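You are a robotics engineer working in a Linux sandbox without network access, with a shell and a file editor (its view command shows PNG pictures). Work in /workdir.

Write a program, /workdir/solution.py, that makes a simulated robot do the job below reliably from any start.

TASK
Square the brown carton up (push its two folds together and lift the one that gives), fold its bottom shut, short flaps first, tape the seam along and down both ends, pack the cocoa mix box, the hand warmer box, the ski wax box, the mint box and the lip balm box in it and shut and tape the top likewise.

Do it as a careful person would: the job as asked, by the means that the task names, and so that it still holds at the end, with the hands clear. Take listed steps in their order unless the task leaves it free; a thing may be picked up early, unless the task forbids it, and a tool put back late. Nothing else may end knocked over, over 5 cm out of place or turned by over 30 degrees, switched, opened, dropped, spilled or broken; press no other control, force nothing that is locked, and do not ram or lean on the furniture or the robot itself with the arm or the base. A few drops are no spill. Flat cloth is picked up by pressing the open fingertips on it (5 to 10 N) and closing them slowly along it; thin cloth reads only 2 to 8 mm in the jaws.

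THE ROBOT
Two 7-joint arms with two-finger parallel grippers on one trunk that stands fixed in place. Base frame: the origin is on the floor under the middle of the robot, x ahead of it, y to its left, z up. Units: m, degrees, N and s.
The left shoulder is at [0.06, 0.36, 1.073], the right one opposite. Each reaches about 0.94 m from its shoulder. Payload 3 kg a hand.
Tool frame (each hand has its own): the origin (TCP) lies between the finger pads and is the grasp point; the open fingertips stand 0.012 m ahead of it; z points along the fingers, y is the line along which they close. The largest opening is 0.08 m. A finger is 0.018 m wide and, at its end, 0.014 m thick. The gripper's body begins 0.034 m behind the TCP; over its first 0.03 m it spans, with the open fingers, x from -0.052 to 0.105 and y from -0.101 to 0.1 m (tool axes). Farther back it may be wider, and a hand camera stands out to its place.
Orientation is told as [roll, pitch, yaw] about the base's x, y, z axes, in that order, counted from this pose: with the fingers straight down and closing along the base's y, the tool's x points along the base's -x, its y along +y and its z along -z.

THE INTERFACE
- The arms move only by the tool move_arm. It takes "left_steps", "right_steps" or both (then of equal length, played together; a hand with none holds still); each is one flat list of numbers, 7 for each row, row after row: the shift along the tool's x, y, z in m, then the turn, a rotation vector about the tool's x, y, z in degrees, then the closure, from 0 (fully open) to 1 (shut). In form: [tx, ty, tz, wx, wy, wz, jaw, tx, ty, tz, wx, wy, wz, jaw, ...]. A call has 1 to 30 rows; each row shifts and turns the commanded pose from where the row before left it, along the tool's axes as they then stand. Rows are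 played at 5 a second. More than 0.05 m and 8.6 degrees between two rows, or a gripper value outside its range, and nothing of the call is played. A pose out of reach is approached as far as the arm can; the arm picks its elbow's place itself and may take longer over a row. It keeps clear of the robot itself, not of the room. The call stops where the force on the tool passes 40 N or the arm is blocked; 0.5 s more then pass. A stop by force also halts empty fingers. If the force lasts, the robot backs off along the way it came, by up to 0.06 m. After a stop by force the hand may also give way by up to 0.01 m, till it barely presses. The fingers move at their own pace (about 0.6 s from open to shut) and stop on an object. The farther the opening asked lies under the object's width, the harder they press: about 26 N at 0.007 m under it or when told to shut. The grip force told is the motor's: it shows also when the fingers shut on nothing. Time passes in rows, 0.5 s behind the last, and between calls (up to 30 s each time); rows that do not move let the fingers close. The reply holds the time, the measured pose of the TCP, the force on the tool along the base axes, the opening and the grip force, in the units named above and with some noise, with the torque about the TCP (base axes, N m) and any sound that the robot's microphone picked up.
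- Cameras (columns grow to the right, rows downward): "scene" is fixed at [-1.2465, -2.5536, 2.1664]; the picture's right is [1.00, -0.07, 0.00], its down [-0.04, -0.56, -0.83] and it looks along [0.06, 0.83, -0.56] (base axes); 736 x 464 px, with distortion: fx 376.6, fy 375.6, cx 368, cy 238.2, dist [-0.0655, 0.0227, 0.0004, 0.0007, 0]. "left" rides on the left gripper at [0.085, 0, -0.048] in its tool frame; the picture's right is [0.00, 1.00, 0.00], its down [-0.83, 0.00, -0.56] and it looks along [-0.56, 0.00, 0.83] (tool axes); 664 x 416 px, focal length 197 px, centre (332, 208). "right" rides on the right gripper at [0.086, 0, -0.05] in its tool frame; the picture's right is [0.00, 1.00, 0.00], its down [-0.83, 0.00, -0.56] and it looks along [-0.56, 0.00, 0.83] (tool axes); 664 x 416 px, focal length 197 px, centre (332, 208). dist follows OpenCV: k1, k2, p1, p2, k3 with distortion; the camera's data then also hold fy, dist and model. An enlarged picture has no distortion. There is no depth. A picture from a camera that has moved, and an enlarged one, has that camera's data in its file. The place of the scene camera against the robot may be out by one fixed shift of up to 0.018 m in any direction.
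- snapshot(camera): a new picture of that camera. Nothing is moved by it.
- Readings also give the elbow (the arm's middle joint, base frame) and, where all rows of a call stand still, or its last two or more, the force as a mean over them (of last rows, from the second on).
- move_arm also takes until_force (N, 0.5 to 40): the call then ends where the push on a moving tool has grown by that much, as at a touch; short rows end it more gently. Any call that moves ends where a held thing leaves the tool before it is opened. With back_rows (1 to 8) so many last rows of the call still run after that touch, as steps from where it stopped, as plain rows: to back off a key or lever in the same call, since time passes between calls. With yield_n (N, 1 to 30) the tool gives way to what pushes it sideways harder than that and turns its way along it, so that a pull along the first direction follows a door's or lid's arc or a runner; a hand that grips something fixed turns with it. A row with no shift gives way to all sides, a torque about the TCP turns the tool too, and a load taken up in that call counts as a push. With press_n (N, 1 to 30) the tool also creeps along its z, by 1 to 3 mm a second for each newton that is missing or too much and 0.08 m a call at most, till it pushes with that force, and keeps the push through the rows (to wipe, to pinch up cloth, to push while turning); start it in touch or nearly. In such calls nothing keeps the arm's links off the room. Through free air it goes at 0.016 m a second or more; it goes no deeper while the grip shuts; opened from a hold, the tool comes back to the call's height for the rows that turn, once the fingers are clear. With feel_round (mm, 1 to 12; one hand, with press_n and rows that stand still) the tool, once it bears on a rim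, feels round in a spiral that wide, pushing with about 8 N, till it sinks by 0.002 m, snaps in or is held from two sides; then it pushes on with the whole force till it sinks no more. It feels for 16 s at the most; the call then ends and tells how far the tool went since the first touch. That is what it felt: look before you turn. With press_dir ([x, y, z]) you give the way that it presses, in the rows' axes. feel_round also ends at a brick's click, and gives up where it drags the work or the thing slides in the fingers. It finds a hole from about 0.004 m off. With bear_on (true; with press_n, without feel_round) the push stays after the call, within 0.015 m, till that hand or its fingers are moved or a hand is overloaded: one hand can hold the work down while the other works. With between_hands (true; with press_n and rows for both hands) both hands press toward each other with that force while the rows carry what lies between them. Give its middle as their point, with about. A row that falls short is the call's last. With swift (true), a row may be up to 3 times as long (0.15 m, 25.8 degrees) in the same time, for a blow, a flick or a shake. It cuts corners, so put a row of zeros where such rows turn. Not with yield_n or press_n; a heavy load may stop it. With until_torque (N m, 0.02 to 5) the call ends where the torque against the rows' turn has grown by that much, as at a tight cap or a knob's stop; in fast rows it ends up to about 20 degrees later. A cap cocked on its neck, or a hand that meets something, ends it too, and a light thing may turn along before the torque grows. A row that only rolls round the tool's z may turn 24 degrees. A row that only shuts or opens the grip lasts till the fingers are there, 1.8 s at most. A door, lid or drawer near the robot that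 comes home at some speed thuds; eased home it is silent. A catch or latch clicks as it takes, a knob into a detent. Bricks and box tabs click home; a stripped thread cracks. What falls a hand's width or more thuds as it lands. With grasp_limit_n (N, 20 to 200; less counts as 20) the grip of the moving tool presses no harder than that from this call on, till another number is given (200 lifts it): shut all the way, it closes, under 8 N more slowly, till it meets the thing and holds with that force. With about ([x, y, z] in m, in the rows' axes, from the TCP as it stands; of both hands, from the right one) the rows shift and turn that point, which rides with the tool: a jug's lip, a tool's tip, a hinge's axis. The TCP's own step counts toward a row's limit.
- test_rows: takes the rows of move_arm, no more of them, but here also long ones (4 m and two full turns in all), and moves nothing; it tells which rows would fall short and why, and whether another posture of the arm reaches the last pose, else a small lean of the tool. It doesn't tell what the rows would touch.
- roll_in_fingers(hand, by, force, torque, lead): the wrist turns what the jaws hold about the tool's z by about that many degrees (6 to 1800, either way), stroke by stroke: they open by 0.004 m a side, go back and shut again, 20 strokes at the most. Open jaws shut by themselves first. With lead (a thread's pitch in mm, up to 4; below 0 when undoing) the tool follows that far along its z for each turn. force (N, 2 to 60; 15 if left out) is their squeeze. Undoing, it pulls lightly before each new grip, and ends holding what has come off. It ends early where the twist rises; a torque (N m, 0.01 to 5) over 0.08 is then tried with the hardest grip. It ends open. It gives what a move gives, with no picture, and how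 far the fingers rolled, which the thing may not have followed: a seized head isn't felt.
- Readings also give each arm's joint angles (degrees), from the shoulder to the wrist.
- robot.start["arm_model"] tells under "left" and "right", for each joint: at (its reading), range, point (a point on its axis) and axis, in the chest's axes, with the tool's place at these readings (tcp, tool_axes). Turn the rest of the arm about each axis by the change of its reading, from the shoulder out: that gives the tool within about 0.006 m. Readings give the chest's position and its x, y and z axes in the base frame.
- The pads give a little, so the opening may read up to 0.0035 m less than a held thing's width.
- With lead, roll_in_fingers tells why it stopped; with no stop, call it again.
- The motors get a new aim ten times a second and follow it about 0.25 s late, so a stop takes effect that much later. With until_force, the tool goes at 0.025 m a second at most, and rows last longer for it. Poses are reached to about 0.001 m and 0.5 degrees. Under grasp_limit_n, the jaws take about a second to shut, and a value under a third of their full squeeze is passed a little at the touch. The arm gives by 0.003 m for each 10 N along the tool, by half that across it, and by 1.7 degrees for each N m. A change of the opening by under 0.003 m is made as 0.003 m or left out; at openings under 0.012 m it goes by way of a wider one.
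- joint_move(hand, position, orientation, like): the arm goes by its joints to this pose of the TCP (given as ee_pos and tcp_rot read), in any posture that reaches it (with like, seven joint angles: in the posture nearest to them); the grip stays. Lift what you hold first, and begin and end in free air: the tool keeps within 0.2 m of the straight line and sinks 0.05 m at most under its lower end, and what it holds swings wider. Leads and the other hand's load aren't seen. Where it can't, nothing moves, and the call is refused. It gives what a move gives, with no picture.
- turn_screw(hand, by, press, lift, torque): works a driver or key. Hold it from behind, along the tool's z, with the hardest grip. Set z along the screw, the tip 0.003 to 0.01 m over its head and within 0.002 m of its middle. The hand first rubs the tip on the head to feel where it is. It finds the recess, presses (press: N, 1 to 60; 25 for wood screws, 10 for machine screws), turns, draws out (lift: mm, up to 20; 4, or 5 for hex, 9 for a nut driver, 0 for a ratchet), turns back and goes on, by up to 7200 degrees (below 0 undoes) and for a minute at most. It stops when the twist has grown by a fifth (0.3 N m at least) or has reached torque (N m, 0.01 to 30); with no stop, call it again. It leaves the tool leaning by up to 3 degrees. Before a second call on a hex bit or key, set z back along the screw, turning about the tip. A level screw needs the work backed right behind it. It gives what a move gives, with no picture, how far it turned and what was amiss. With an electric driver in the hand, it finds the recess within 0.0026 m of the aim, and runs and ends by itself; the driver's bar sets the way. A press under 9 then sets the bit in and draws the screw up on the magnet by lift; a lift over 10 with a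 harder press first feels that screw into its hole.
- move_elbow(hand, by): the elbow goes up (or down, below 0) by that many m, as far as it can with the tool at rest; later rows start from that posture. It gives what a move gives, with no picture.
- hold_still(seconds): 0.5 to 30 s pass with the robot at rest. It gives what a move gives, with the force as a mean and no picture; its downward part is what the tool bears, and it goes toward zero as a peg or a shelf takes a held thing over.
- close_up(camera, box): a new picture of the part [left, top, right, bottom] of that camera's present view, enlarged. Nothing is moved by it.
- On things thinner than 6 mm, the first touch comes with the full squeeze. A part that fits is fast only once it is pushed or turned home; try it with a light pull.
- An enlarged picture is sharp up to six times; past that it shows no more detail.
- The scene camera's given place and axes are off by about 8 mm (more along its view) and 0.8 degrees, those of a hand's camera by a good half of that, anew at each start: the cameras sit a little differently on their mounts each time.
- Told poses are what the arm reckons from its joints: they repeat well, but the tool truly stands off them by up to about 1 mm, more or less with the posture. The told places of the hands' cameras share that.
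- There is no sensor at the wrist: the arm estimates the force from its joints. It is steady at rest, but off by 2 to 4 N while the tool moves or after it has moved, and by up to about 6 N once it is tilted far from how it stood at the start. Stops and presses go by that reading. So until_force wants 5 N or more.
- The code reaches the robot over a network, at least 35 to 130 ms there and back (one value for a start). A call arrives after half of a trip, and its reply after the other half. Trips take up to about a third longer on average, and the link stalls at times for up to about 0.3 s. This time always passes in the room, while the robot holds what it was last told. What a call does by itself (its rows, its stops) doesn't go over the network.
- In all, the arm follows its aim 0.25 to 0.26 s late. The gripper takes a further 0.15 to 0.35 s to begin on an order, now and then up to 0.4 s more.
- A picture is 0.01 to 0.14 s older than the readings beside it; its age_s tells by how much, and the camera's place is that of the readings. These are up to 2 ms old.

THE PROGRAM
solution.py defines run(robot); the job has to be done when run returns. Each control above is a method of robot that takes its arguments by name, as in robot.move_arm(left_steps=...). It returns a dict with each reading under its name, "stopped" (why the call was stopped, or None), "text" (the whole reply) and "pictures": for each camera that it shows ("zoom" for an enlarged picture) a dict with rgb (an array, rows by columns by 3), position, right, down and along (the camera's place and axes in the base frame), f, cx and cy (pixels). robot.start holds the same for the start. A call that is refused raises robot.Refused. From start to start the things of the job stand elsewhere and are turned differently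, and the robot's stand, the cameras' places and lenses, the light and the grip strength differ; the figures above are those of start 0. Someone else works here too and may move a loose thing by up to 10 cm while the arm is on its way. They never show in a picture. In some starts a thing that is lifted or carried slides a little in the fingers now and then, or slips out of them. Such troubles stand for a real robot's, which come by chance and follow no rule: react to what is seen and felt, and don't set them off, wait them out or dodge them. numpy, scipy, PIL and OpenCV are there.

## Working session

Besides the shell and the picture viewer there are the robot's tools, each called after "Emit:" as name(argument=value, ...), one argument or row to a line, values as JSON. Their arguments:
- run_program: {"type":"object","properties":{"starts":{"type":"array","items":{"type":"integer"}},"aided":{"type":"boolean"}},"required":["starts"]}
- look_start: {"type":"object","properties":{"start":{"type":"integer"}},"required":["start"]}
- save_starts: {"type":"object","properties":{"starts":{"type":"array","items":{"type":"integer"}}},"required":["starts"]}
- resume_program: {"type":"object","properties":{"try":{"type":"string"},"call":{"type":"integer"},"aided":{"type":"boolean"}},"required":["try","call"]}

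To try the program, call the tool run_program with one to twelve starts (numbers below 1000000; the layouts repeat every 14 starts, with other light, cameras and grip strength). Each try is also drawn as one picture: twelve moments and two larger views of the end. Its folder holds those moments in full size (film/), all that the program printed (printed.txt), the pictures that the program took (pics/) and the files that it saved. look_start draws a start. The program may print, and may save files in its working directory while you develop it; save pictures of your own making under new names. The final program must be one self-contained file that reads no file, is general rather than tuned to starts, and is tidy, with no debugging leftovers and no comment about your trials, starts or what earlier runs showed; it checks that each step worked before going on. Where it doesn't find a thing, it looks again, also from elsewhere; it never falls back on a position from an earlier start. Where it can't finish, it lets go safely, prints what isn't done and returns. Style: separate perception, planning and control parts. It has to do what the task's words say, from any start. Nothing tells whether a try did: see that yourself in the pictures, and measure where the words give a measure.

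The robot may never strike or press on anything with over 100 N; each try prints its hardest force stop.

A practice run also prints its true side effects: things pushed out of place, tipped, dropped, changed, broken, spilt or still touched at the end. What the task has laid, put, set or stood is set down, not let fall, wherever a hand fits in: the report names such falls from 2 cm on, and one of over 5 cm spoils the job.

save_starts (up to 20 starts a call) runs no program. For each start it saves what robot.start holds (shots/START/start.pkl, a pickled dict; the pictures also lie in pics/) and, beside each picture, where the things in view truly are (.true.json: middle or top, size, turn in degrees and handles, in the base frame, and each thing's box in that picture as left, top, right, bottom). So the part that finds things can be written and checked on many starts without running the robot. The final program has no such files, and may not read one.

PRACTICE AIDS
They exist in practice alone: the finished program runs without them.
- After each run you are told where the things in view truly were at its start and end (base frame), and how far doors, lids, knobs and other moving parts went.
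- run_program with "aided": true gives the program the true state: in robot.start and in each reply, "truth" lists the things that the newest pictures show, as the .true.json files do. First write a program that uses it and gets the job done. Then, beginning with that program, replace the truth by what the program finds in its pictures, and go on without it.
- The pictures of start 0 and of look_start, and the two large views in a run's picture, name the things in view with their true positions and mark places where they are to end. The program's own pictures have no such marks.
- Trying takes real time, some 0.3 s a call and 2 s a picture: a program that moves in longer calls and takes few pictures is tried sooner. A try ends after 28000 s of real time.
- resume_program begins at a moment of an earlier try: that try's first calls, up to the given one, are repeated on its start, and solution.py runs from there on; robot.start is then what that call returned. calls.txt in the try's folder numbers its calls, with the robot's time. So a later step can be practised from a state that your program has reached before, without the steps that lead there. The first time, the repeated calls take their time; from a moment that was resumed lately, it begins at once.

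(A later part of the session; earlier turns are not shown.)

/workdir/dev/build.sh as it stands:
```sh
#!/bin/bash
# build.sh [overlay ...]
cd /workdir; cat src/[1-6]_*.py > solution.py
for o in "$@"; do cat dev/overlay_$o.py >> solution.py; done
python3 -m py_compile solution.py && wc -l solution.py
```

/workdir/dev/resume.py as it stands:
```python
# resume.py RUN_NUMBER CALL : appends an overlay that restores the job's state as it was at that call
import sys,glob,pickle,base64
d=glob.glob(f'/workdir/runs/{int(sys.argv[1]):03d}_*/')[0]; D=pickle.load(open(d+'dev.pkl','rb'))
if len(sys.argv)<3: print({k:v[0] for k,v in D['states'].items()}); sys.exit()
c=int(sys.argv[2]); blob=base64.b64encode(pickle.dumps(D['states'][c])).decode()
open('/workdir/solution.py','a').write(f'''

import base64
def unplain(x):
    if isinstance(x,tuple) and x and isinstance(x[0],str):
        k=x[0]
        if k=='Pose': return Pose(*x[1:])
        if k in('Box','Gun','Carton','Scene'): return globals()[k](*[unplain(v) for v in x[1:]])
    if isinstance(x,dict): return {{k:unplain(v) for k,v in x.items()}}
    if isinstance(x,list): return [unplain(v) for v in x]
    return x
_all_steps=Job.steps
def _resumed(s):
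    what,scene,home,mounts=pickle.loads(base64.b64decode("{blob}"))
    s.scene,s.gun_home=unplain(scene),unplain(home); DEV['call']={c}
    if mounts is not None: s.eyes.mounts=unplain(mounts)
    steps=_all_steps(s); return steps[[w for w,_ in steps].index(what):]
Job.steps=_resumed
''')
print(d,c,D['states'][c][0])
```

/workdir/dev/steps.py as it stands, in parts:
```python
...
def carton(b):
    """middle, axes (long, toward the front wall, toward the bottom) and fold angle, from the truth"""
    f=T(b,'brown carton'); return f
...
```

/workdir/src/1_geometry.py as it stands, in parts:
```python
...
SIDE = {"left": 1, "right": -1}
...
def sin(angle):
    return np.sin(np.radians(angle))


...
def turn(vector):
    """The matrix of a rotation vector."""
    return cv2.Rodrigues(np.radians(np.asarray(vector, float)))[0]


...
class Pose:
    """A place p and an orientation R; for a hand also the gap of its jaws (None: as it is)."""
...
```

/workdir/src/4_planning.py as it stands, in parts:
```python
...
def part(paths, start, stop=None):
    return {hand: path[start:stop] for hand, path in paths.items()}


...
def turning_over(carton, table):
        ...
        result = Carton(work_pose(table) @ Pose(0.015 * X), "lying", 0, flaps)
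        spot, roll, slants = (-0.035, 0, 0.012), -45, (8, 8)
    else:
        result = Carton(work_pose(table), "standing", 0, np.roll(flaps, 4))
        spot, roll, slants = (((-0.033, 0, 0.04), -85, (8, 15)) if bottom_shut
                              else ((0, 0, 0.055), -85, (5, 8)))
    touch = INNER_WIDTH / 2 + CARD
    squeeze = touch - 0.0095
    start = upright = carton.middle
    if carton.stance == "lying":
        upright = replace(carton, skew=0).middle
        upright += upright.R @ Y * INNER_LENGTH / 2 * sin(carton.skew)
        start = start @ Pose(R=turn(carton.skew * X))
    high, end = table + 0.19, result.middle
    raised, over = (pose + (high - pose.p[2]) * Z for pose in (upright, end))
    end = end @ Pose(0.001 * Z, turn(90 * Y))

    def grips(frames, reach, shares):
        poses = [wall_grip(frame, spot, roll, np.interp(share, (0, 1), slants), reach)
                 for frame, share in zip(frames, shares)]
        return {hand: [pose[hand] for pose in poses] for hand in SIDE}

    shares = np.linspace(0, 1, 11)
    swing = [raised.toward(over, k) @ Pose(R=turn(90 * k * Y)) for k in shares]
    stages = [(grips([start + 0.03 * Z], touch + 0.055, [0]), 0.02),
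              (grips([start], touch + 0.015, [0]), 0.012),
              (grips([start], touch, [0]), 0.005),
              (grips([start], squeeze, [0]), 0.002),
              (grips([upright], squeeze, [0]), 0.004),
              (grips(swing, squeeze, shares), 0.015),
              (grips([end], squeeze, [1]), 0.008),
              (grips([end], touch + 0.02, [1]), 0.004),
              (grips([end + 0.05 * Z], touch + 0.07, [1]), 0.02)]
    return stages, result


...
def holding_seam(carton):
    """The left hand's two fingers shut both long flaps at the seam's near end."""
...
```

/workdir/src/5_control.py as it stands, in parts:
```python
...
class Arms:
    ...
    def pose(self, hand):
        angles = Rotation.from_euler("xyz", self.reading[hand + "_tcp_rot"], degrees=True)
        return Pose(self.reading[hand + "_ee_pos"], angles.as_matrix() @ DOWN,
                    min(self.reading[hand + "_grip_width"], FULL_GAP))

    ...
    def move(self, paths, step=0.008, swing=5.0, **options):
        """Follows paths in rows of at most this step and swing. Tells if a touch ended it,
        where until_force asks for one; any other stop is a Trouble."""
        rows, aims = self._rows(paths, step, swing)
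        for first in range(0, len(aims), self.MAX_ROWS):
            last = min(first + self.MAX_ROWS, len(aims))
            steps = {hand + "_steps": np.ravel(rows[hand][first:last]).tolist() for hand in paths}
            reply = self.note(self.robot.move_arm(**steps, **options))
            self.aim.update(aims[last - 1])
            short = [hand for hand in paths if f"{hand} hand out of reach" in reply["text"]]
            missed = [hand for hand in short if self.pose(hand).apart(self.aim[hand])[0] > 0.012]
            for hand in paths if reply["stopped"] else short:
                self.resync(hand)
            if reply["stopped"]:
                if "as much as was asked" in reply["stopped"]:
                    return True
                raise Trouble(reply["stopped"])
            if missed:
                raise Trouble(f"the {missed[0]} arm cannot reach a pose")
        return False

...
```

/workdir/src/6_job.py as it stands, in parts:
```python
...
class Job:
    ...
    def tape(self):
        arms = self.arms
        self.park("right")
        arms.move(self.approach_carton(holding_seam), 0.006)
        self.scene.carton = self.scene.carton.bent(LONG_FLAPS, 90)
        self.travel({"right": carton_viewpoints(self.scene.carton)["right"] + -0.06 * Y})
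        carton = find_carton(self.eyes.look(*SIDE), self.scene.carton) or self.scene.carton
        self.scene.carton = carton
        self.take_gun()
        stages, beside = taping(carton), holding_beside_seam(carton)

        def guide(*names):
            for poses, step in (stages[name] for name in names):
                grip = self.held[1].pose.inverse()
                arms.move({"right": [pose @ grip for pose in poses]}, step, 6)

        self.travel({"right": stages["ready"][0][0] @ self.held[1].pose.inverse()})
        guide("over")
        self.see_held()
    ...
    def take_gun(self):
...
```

View /workdir/runs/045_start5/film.png

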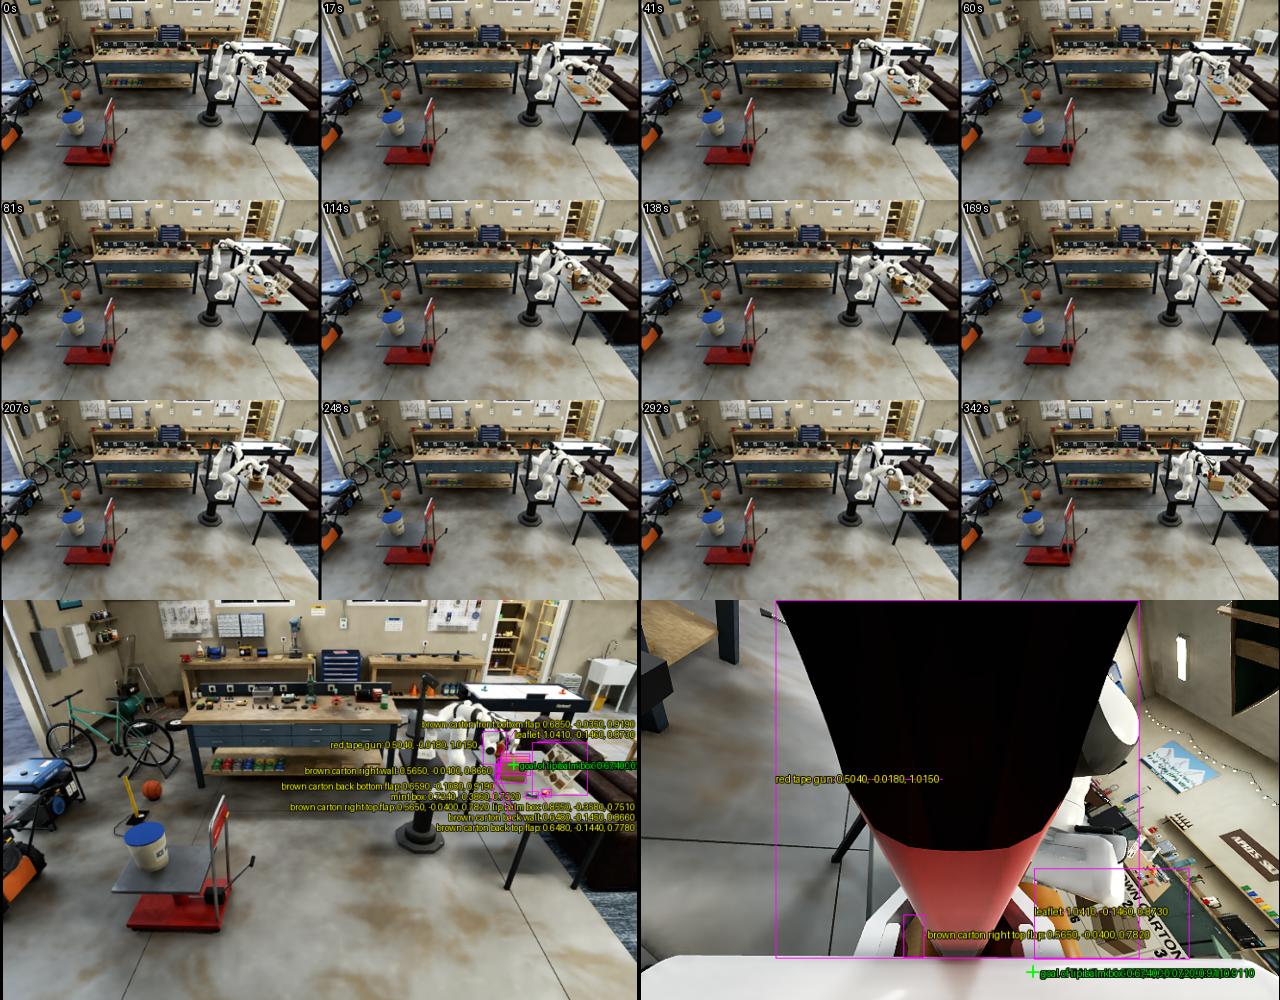

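```bash
cd /workdir; grep -l snap runs/*/log.txt runs/*/printed.txt 2>/dev/null; f=$(grep -l snap runs/*/log.txt | tail -1); echo $f; cut -c1-260 $f | tail -60; grep -n "def side_hold" -B2 -A14 dev/steps.py; grep -n "def gunpose" -A12 dev/steps.py; grep -n "def gun_take\|def take_gun\|def grab_gun" -A16 dev/steps.py
```

```text
runs/034_start5/log.txt
runs/034_start5/log.txt
-0.09 0.008 75 roller[689, -69, 933] F[5.0, -1.9, 9.0] M[0.12, -0.24, 0.25] w0.022 LF[-2.5, -0.3, 17.1] ([0.683, 0.012, 0.866], 165.0, 90) {} 
fork up | l[581,-42,965] F[-2,0,0] r[675,-52,1114] F[5,-2,9] bB90 bT1 fB90 l wall90 lB90 rB90 ([0.683, 0.012, 0.866], 165.0, 90) 
side hold | l[680,2,933] F[-7,0,31] r[674,-52,1114] F[3,-2,9] bB90 fB90 l wall90 lB90 rB90 ([0.683, 0.012, 0.866], 165.0, 90) 
   SOUND heard: rip
0.1 0.008 72 roller[653, -59, 933] F[3.5, -3.4, 8.7] M[0.14, -0.28, 0.19] w0.022 LF[-7.0, 0.2, 30.7] ([0.683, 0.012, 0.866], 165.0, 90) {} 
   SOUND heard: rip
0.06 0.008 65 roller[613, -49, 933] F[2.8, -2.2, 5.1] M[-0.06, -0.32, 0.0] w0.022 LF[-6.7, 0.1, 30.6] ([0.683, 0.012, 0.866], 165.0, 90) {} 
   SOUND heard: rip
0.03 0.008 58 roller[584, -41, 932] F[3.1, -3.0, 3.3] M[-0.08, -0.22, 0.22] w0.022 LF[-6.4, 0.2, 30.9] ([0.683, 0.012, 0.866], 165.0, 90) {} 
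   SOUND heard: rip
0.01 0.008 52 roller[564, -36, 932] F[3.0, -2.3, 1.8] M[0.07, -0.35, 0.17] w0.022 LF[-6.9, 0.8, 31.2] ([0.683, 0.012, 0.866], 165.0, 90) {} 
0 0.009 48 roller[551, -32, 929] F[1.9, -3.5, -5.7] M[0.34, 0.51, 0.1] w0.022 LF[-7.1, 0.9, 31.4] ([0.683, 0.012, 0.866], 165.0, 90) {} 
-0.006 0.008 44 roller[545, -30, 928] F[2.2, -2.9, -5.6] M[0.34, 0.24, 0.07] w0.022 LF[-7.4, 1.0, 31.6] ([0.683, 0.012, 0.866], 165.0, 90) {} 
-0.01 0.003 40 roller[542, -29, 924] F[1.9, -1.5, -5.4] M[0.21, 0.38, 0.04] w0.022 LF[-6.7, 0.3, 31.1] ([0.683, 0.012, 0.866], 165.0, 90) {} 
-0.01 -0.004 36 roller[541, -29, 917] F[2.2, -0.1, -5.3] M[0.23, 0.45, 0.29] w0.022 LF[-6.9, 0.5, 31.4] ([0.683, 0.012, 0.866], 165.0, 90) {} 
   SOUND heard: rip
-0.007 -0.012 33 roller[542, -29, 906] F[0.2, 0.0, -5.0] M[0.35, 0.74, 0.18] w0.022 LF[-6.5, 0.0, 31.2] ([0.684, 0.012, 0.866], 165.0, 90) {} 
   SOUND heard: rip
-0.006 -0.02 30 roller[543, -28, 899] F[-0.8, -1.4, -5.6] M[0.28, 0.92, 0.25] w0.022 LF[-6.3, 0.2, 30.8] ([0.684, 0.012, 0.866], 165.0, 90) {} 
-0.006 -0.03 30 roller[543, -29, 890] F[-0.3, -1.1, -5.2] M[0.44, 0.79, 0.29] w0.022 LF[-6.6, 0.5, 31.2] ([0.684, 0.012, 0.866], 165.0, 90) {} 
   SOUND heard: rip
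-0.006 -0.04 30 roller[543, -29, 879] F[-2.6, -0.1, -5.3] M[0.34, 0.82, -0.13] w0.022 LF[-6.5, 0.3, 31.3] ([0.684, 0.012, 0.866], 165.0, 90) {} 
-0.006 -0.05 30 roller[543, -29, 870] F[0.0, -1.5, -5.8] M[0.35, 0.68, 0.03] w0.022 LF[-6.7, 0.6, 31.4] ([0.684, 0.012, 0.866], 165.0, 90) {} 
-0.006 -0.05 40 roller[544, -30, 870] F[-0.5, -2.3, -5.0] M[0.35, 0.62, 0.08] w0.022 LF[-6.9, 2.6, 29.4] ([0.684, 0.012, 0.866], 165.0, 90) {} 
-0.006 -0.05 46 roller[545, -30, 870] F[-0.3, -1.2, -4.6] M[0.42, 0.62, 0.13] w0.022 LF[-6.7, 2.1, 29.4] ([0.684, 0.012, 0.866], 165.0, 90) {} 
   SOUND heard: snap
-0.006 -0.05 52 roller[542, -30, 870] F[-2.9, -1.8, -6.4] M[0.47, 1.01, 0.09] w0.022 LF[-6.5, 2.2, 29.3] ([0.684, 0.012, 0.866], 165.0, 90) {} 
-0.006 -0.05 58 roller[543, -29, 871] F[-6.4, 0.0, 0.0] M[0.34, 1.01, 0.03] w0.0224 LF[-5.8, 2.4, 29.2] ([0.684, 0.012, 0.866], 165.0, 90) {} 
239-    u0=unit(G@(c0-h0)); u1=unit(c-h); ax=np.cross(u0,u1); G=Rot.from_rotvec(ax).as_matrix()@G
240-    r=(h+c)/2-G@(h0+c0)/2; HOLD[:]=[G.T@(p-r),G.T@R]; print('calib',np.degrees(R.T@ax).round(1),HOLD[0].round(4).tolist(),HOLD[1].round(5).tolist())
241:def side_hold(b,c,a,along=0.0,deep=0.009):
242-    n=np.cross(Z,a); R=leanR(a,n,1,55); H=c+along*a+0.077*n+0.051*Z
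243-    p=on_flap(H,-n,90,0.022,R,0.0,0,1); p0,R0=b.pose('left')
244-    b.go(left=(p0+0.04*Z-0.01*a,),step=0.01); rp(b,'fork up')
245-    b.go(left=[(p0+0.05*Z+0.12*n,None,1.),(p+0.04*Z+0.05*n,R),(p+0.015*Z,)]); b.go(left=(p-deep*Z,),step=0.005); rp(b,'side hold')
246-def put_gun(b):
247-    t=dict(centre=[0.712,-0.542,0.769],yaw=4.); G=rot(Z,t['yaw']); r=np.array(t['centre'])+G@[0.1415,-0.0505,0]
248-    p=r+G@HOLD[0]; R=G@HOLD[1]
249-    b.go(right=(p+0.3*Z,R)); b.go(right=(p+0.03*Z,)); gunrep(b,'over')
250-    b.go(right=(p-0.01*Z,),step=0.002,until_force=8); gunrep(b,'down')
251-    b.go(right=(None,None,0.4)); b.go(right=(p+0.05*Z,),step=0.015); b.go(right=(p+0.25*Z,)); snap(b,'right'); print(T(b,'red tape gun'))
252-def press_out(b,c,a,ths,hold):
253-    n=np.cross(Z,a); HS=(('left',1),('right',-1))
254-    for th in ths:
255-        W={}
199:def gunpose(roller,d,phi):
200-    G=np.column_stack([d,np.cross(Z,d),Z])@rot(Y,phi)@rot(X,90)
201-    return roller+G@GRIP,G@RG
202-def take_gun(b):
203-    t=T(b,'red tape gun') or dict(centre=[0.712,-0.542,0.769],yaw=4.); G=rot(Z,t['yaw']); r=np.array(t['centre'])+G@[0.1415,-0.0505,0]
204-    p=r+G@GRIP; R=G@RG
205-    b.go(right=(p+0.25*Z,R,0.2)); b.go(right=(p+0.05*Z,)); b.go(right=(p,),step=0.012); b.go(right=(None,None,1.)); rep(b,'gun')
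206-    b.go(right=(p+0.25*Z,),step=0.02); rep(b,'lifted')
207-    return p,R
208-def standing(b,c):
209-    zoom(b,'scene',c,0.25); f=T(b,'brown carton'); a=rot(Z,f['yaw'])@X; a*=np.sign(a[0]); W=walls(b); n=np.cross(Z,a)
210-    fc=np.array(f['centre']); c=(fc+W['back'])/2 if 'back' in W else fc-0.077*n*np.sign((fc-c)@n)
211-    print('carton',c,f['yaw']); return c,a
--
219:def gunpose(roller,d,phi):
220-    G=np.column_stack([d,np.cross(Z,d),Z])@rot(Y,phi)@rot(X,90)
221-    return roller+G@HOLD[0],G@HOLD[1]
222-def take_gun(b,pitch=4,al=-0.178):
223-    t=T(b,'red tape gun') or dict(centre=[0.712,-0.542,0.769],yaw=4.); G=rot(Z,t['yaw']); r=np.array(t['centre'])+G@[0.1415,-0.0505,0]
224-    p=r+G@[al,0.0325,0]; R=G@rot(Y,-pitch)@RG
225-    b.go(right=(p+0.25*Z,R,0.4)); b.go(right=(p+0.05*Z,)); b.go(right=(p+0.003*Z,),step=0.012)
226-    b.go(right=(p-0.02*Z,),step=0.001,until_force=10); rep(b,'touch')
227-    b.go(right=(None,None,1.)); p,R=b.pose('right'); HOLD[:]=[G.T@(p-r),G.T@R]; print('HOLD',HOLD[0].tolist(),HOLD[1].tolist())
228-    b.go(right=(p+0.25*Z,),step=0.02); gunrep(b,'lifted',1)
229-    return p,R
230-def gunrep(b,tag,look=0):
231-    if look: snap(b,'right')
202:def take_gun(b):
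203-    t=T(b,'red tape gun') or dict(centre=[0.712,-0.542,0.769],yaw=4.); G=rot(Z,t['yaw']); r=np.array(t['centre'])+G@[0.1415,-0.0505,0]
204-    p=r+G@GRIP; R=G@RG
205-    b.go(right=(p+0.25*Z,R,0.2)); b.go(right=(p+0.05*Z,)); b.go(right=(p,),step=0.012); b.go(right=(None,None,1.)); rep(b,'gun')
206-    b.go(right=(p+0.25*Z,),step=0.02); rep(b,'lifted')
207-    return p,R
208-def standing(b,c):
209-    zoom(b,'scene',c,0.25); f=T(b,'brown carton'); a=rot(Z,f['yaw'])@X; a*=np.sign(a[0]); W=walls(b); n=np.cross(Z,a)
210-    fc=np.array(f['centre']); c=(fc+W['back'])/2 if 'back' in W else fc-0.077*n*np.sign((fc-c)@n)
211-    print('carton',c,f['yaw']); return c,a
212-def gunrep(b,tag):
213-    p,R=b.pose('right'); G=R@RG; r=p-G@GRIP; t=T(b,'red tape gun')
214-    rp(b,f"{tag} roller{np.round(r*1000).astype(int).tolist()} d{np.round((p-b.cmd['right'][0])*1000,1).tolist()} M{b.last['right_ft_torque']}")
215-    x=[l for l in b.last['text'].split('\n') if not l.startswith(('left','right','chest','time')) and l.strip()]
216-    if x: print('   TEXT',x)
217-def snap(b,cam='scene'): return b.take(b.r.snapshot(camera=cam))['pictures'][cam]
218-HOLD=[GRIP,RG]
--
222:def take_gun(b,pitch=4,al=-0.178):
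223-    t=T(b,'red tape gun') or dict(centre=[0.712,-0.542,0.769],yaw=4.); G=rot(Z,t['yaw']); r=np.array(t['centre'])+G@[0.1415,-0.0505,0]
224-    p=r+G@[al,0.0325,0]; R=G@rot(Y,-pitch)@RG
225-    b.go(right=(p+0.25*Z,R,0.4)); b.go(right=(p+0.05*Z,)); b.go(right=(p+0.003*Z,),step=0.012)
226-    b.go(right=(p-0.02*Z,),step=0.001,until_force=10); rep(b,'touch')
227-    b.go(right=(None,None,1.)); p,R=b.pose('right'); HOLD[:]=[G.T@(p-r),G.T@R]; print('HOLD',HOLD[0].tolist(),HOLD[1].tolist())
228-    b.go(right=(p+0.25*Z,),step=0.02); gunrep(b,'lifted',1)
229-    return p,R
230-def gunrep(b,tag,look=0):
231-    if look: snap(b,'right')
232-    p,R=b.pose('right'); G=R@HOLD[1].T; r=p-G@HOLD[0]; t=T(b,'red tape gun'); L=b.last; e=''
233-    if t and look: e=f" ERR{np.round(G.T@(np.array(t['handles'][0])-r)*1000-[-235,33,0]).tolist()}{np.round(G.T@(np.array(t['centre'])-r)*1000-[-141.5,50.5,0]).tolist()}"
234-    k=T(b,'brown carton')
235-    print(f"{tag} roller{np.round(r*1000).astype(int).tolist()} F{L['right_force']} M{L['right_ft_torque']} w{L['right_grip_width']} LF{L['left_force']}{e}",k and (k['centre'],k['yaw'],k['tilt']),{t['name'][13:]:round(t['now']) for t in b.truth if 'now' in t and ('front' in t['name'] or 'back' in t['name']) and 'flap' in t['name'] and abs(t['now'])>3 and abs(t['now']-90)>1},L['stopped'] or '')
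236-def calib(b):
237-    snap(b,'right'); t=T(b,'red tape gun'); p,R=b.pose('right'); G=R@HOLD[1].T
238-    h,c=np.array(t['handles'][0]),np.array(t['centre']); h0,c0=np.array([-0.235,0.033,0]),np.array([-0.1415,0.0505,0])
```

```bash
cd /workdir; python3 - <<'E'
p='src/4_planning.py'; s=open(p).read()
old=s[s.index("    start = upright = carton.middle\n"):s.index("    end = end @ Pose(0.001 * Z, turn(90 * Y))")]
new='''    start, end = carton.middle, result.middle
    raised, over = (pose + (table + 0.19 - pose.p[2]) * Z for pose in (start, end))
    leaning = 0.1 * abs(sin(carton.skew))  # walls that lean are set straight by the grip
'''
s=s.replace(old,new)
s=s.replace('''    stages = [(grips([start + 0.03 * Z], touch + 0.055, [0]), 0.02),
              (grips([start], touch + 0.015, [0]), 0.012),
              (grips([start], touch, [0]), 0.005),
              (grips([start], squeeze, [0]), 0.002),
              (grips([upright], squeeze, [0]), 0.004),
''','''    stages = [(grips([start + 0.03 * Z], touch + leaning + 0.045, [0]), 0.02),
              (grips([start], touch + leaning + 0.012, [0]), 0.012),
              (grips([start], touch, [0]), 0.004),
              (grips([start], squeeze, [0]), 0.002),
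''')
open(p,'w').write(s)
p='src/5_control.py'; s=open(p).read()
s=s.replace('''            for hand in paths if reply["stopped"] else short:
''','''            for hand in SIDE if reply["stopped"] else short:  # a stop eases both hands off
''')
open(p,'w').write(s)
p='src/6_job.py'; s=open(p).read()
s=s.replace('''        self.take_gun()
        stages, beside''','''        self.take_gun()
        arms.move(part(holding_seam(carton), -1), 0.004)
        stages, beside''')
open(p,'w').write(s)
E
dev/build.sh log truth; python3 dev/resume.py 45 63
```

```text
1354 solution.py
/workdir/runs/045_start5/ 63 stand the carton bottom up
```

Emit:
resume_program(
  try="045_start5",
  call=63,
  aided=true,
)

```text
start 5: the program ran to its end; ended at 767 s after 279 calls; force stops 0; side effects: parcel gun is still touched; picture: runs/046_start5/film.png
truly, at the start (base frame, m): brown carton middle [0.722, -0.046, 0.742], turned -89.0 degrees; cocoa mix box middle [0.803, 0.141, 0.758], turned 126.0 degrees; brown carton inside top [0.678, -0.047, 0.818], turned -89.0 degrees; hand warmer box middle [0.748, 0.326, 0.758], turned 120.0 degrees; ski wax box middle [0.673, 0.176, 0.754], turned -122.0 degrees; mint box middle [0.762, -0.386, 0.752], turned -169.0 degrees; lip balm box middle [0.857, -0.359, 0.751], turned 71.0 degrees; brown carton back bottom flap middle [0.637, -0.198, 0.751], turned to 0.0 degrees (shut 90.0, open 0.0); brown carton back wall middle [0.725, -0.196, 0.751], turned to 178.0 degrees (shut 90.0, open 0.0); brown carton back top flap middle [0.814, -0.194, 0.751], turned to 0.0 degrees (shut 90.0, open 0.0); brown carton front bottom flap middle [0.634, -0.048, 0.742], turned to 0.0 degrees (shut 90.0, open 0.0); brown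 carton left bottom flap middle [0.637, -0.013, 0.748], turned to 0.0 degrees (shut 90.0, open 0.0); brown carton left wall middle [0.722, -0.011, 0.748], turned to 2.0 degrees (shut 90.0, open 0.0); brown carton left top flap middle [0.807, -0.01, 0.748], turned to 0.0 degrees (shut 90.0, open 0.0); brown carton front top flap middle [0.811, -0.045, 0.742], turned to 0.0 degrees (shut 90.0, open 0.0); red tape gun middle [0.712, -0.542, 0.769], turned 4.0 degrees
truly, at the end (base frame, m): brown carton middle [0.681, 0.017, 0.792], turned -15.0 degrees; red tape gun middle [0.458, -0.316, 1.066], turned -28.0 degrees; brown carton front top flap middle [0.671, -0.02, 0.844], turned to 88.6 degrees (shut 90.0, open 0.0); brown carton left top flap middle [0.59, -0.039, 0.839], turned to 89.6 degrees (shut 90.0, open 0.0); brown carton back top flap middle [0.651, -0.095, 0.844], turned to 88.7 degrees (shut 90.0, open 0.0); brown carton left wall middle [0.553, -0.029, 0.792], turned to 89.9 degrees (shut 90.0, open 0.0); brown carton back wall middle [0.642, -0.132, 0.792], turned to 90.1 degrees (shut 90.0, open 0.0); leaflet middle [1.041, -0.146, 0.873], turned -88.0 degrees
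truly, parts that move: brown carton back bottom flap turns from 90 (shut) to 0 (open) degrees: 0 at the start, -124.5 to 90.3 on the way, 90 at the end; brown carton back wall turns from 90 (shut) to 0 (open) degrees: 178 at the start, 45 to 178 on the way, 90.1 at the end; brown carton back top flap turns from 90 (shut) to 0 (open) degrees: 0 at the start, -121.4 to 90.3 on the way, 88.7 at the end; brown carton front bottom flap turns from 90 (shut) to 0 (open) degrees: 0 at the start, -121.1 to 90.5 on the way, 90 at the end; brown carton left bottom flap turns from 90 (shut) to 0 (open) degrees: 0 at the start, 0 to 103.8 on the way, 89.7 at the end; brown carton left wall turns from 90 (shut) to 0 (open) degrees: 2 at the start, 2 to 135 on the way, 89.9 at the end; brown carton left top flap turns from 90 (shut) to 0 (open) degrees: 0 at the start, 0 to 102.5 on the way, 89.6 at the end; brown carton front top flap turns from 90 (shut) to 0 (open) degrees: 0 at the start, -123.1 to 90.4 on the way, 88.6 at the end
Could not tape the top: the right arm cannot reach a pose.
Not done: tape the top.
```

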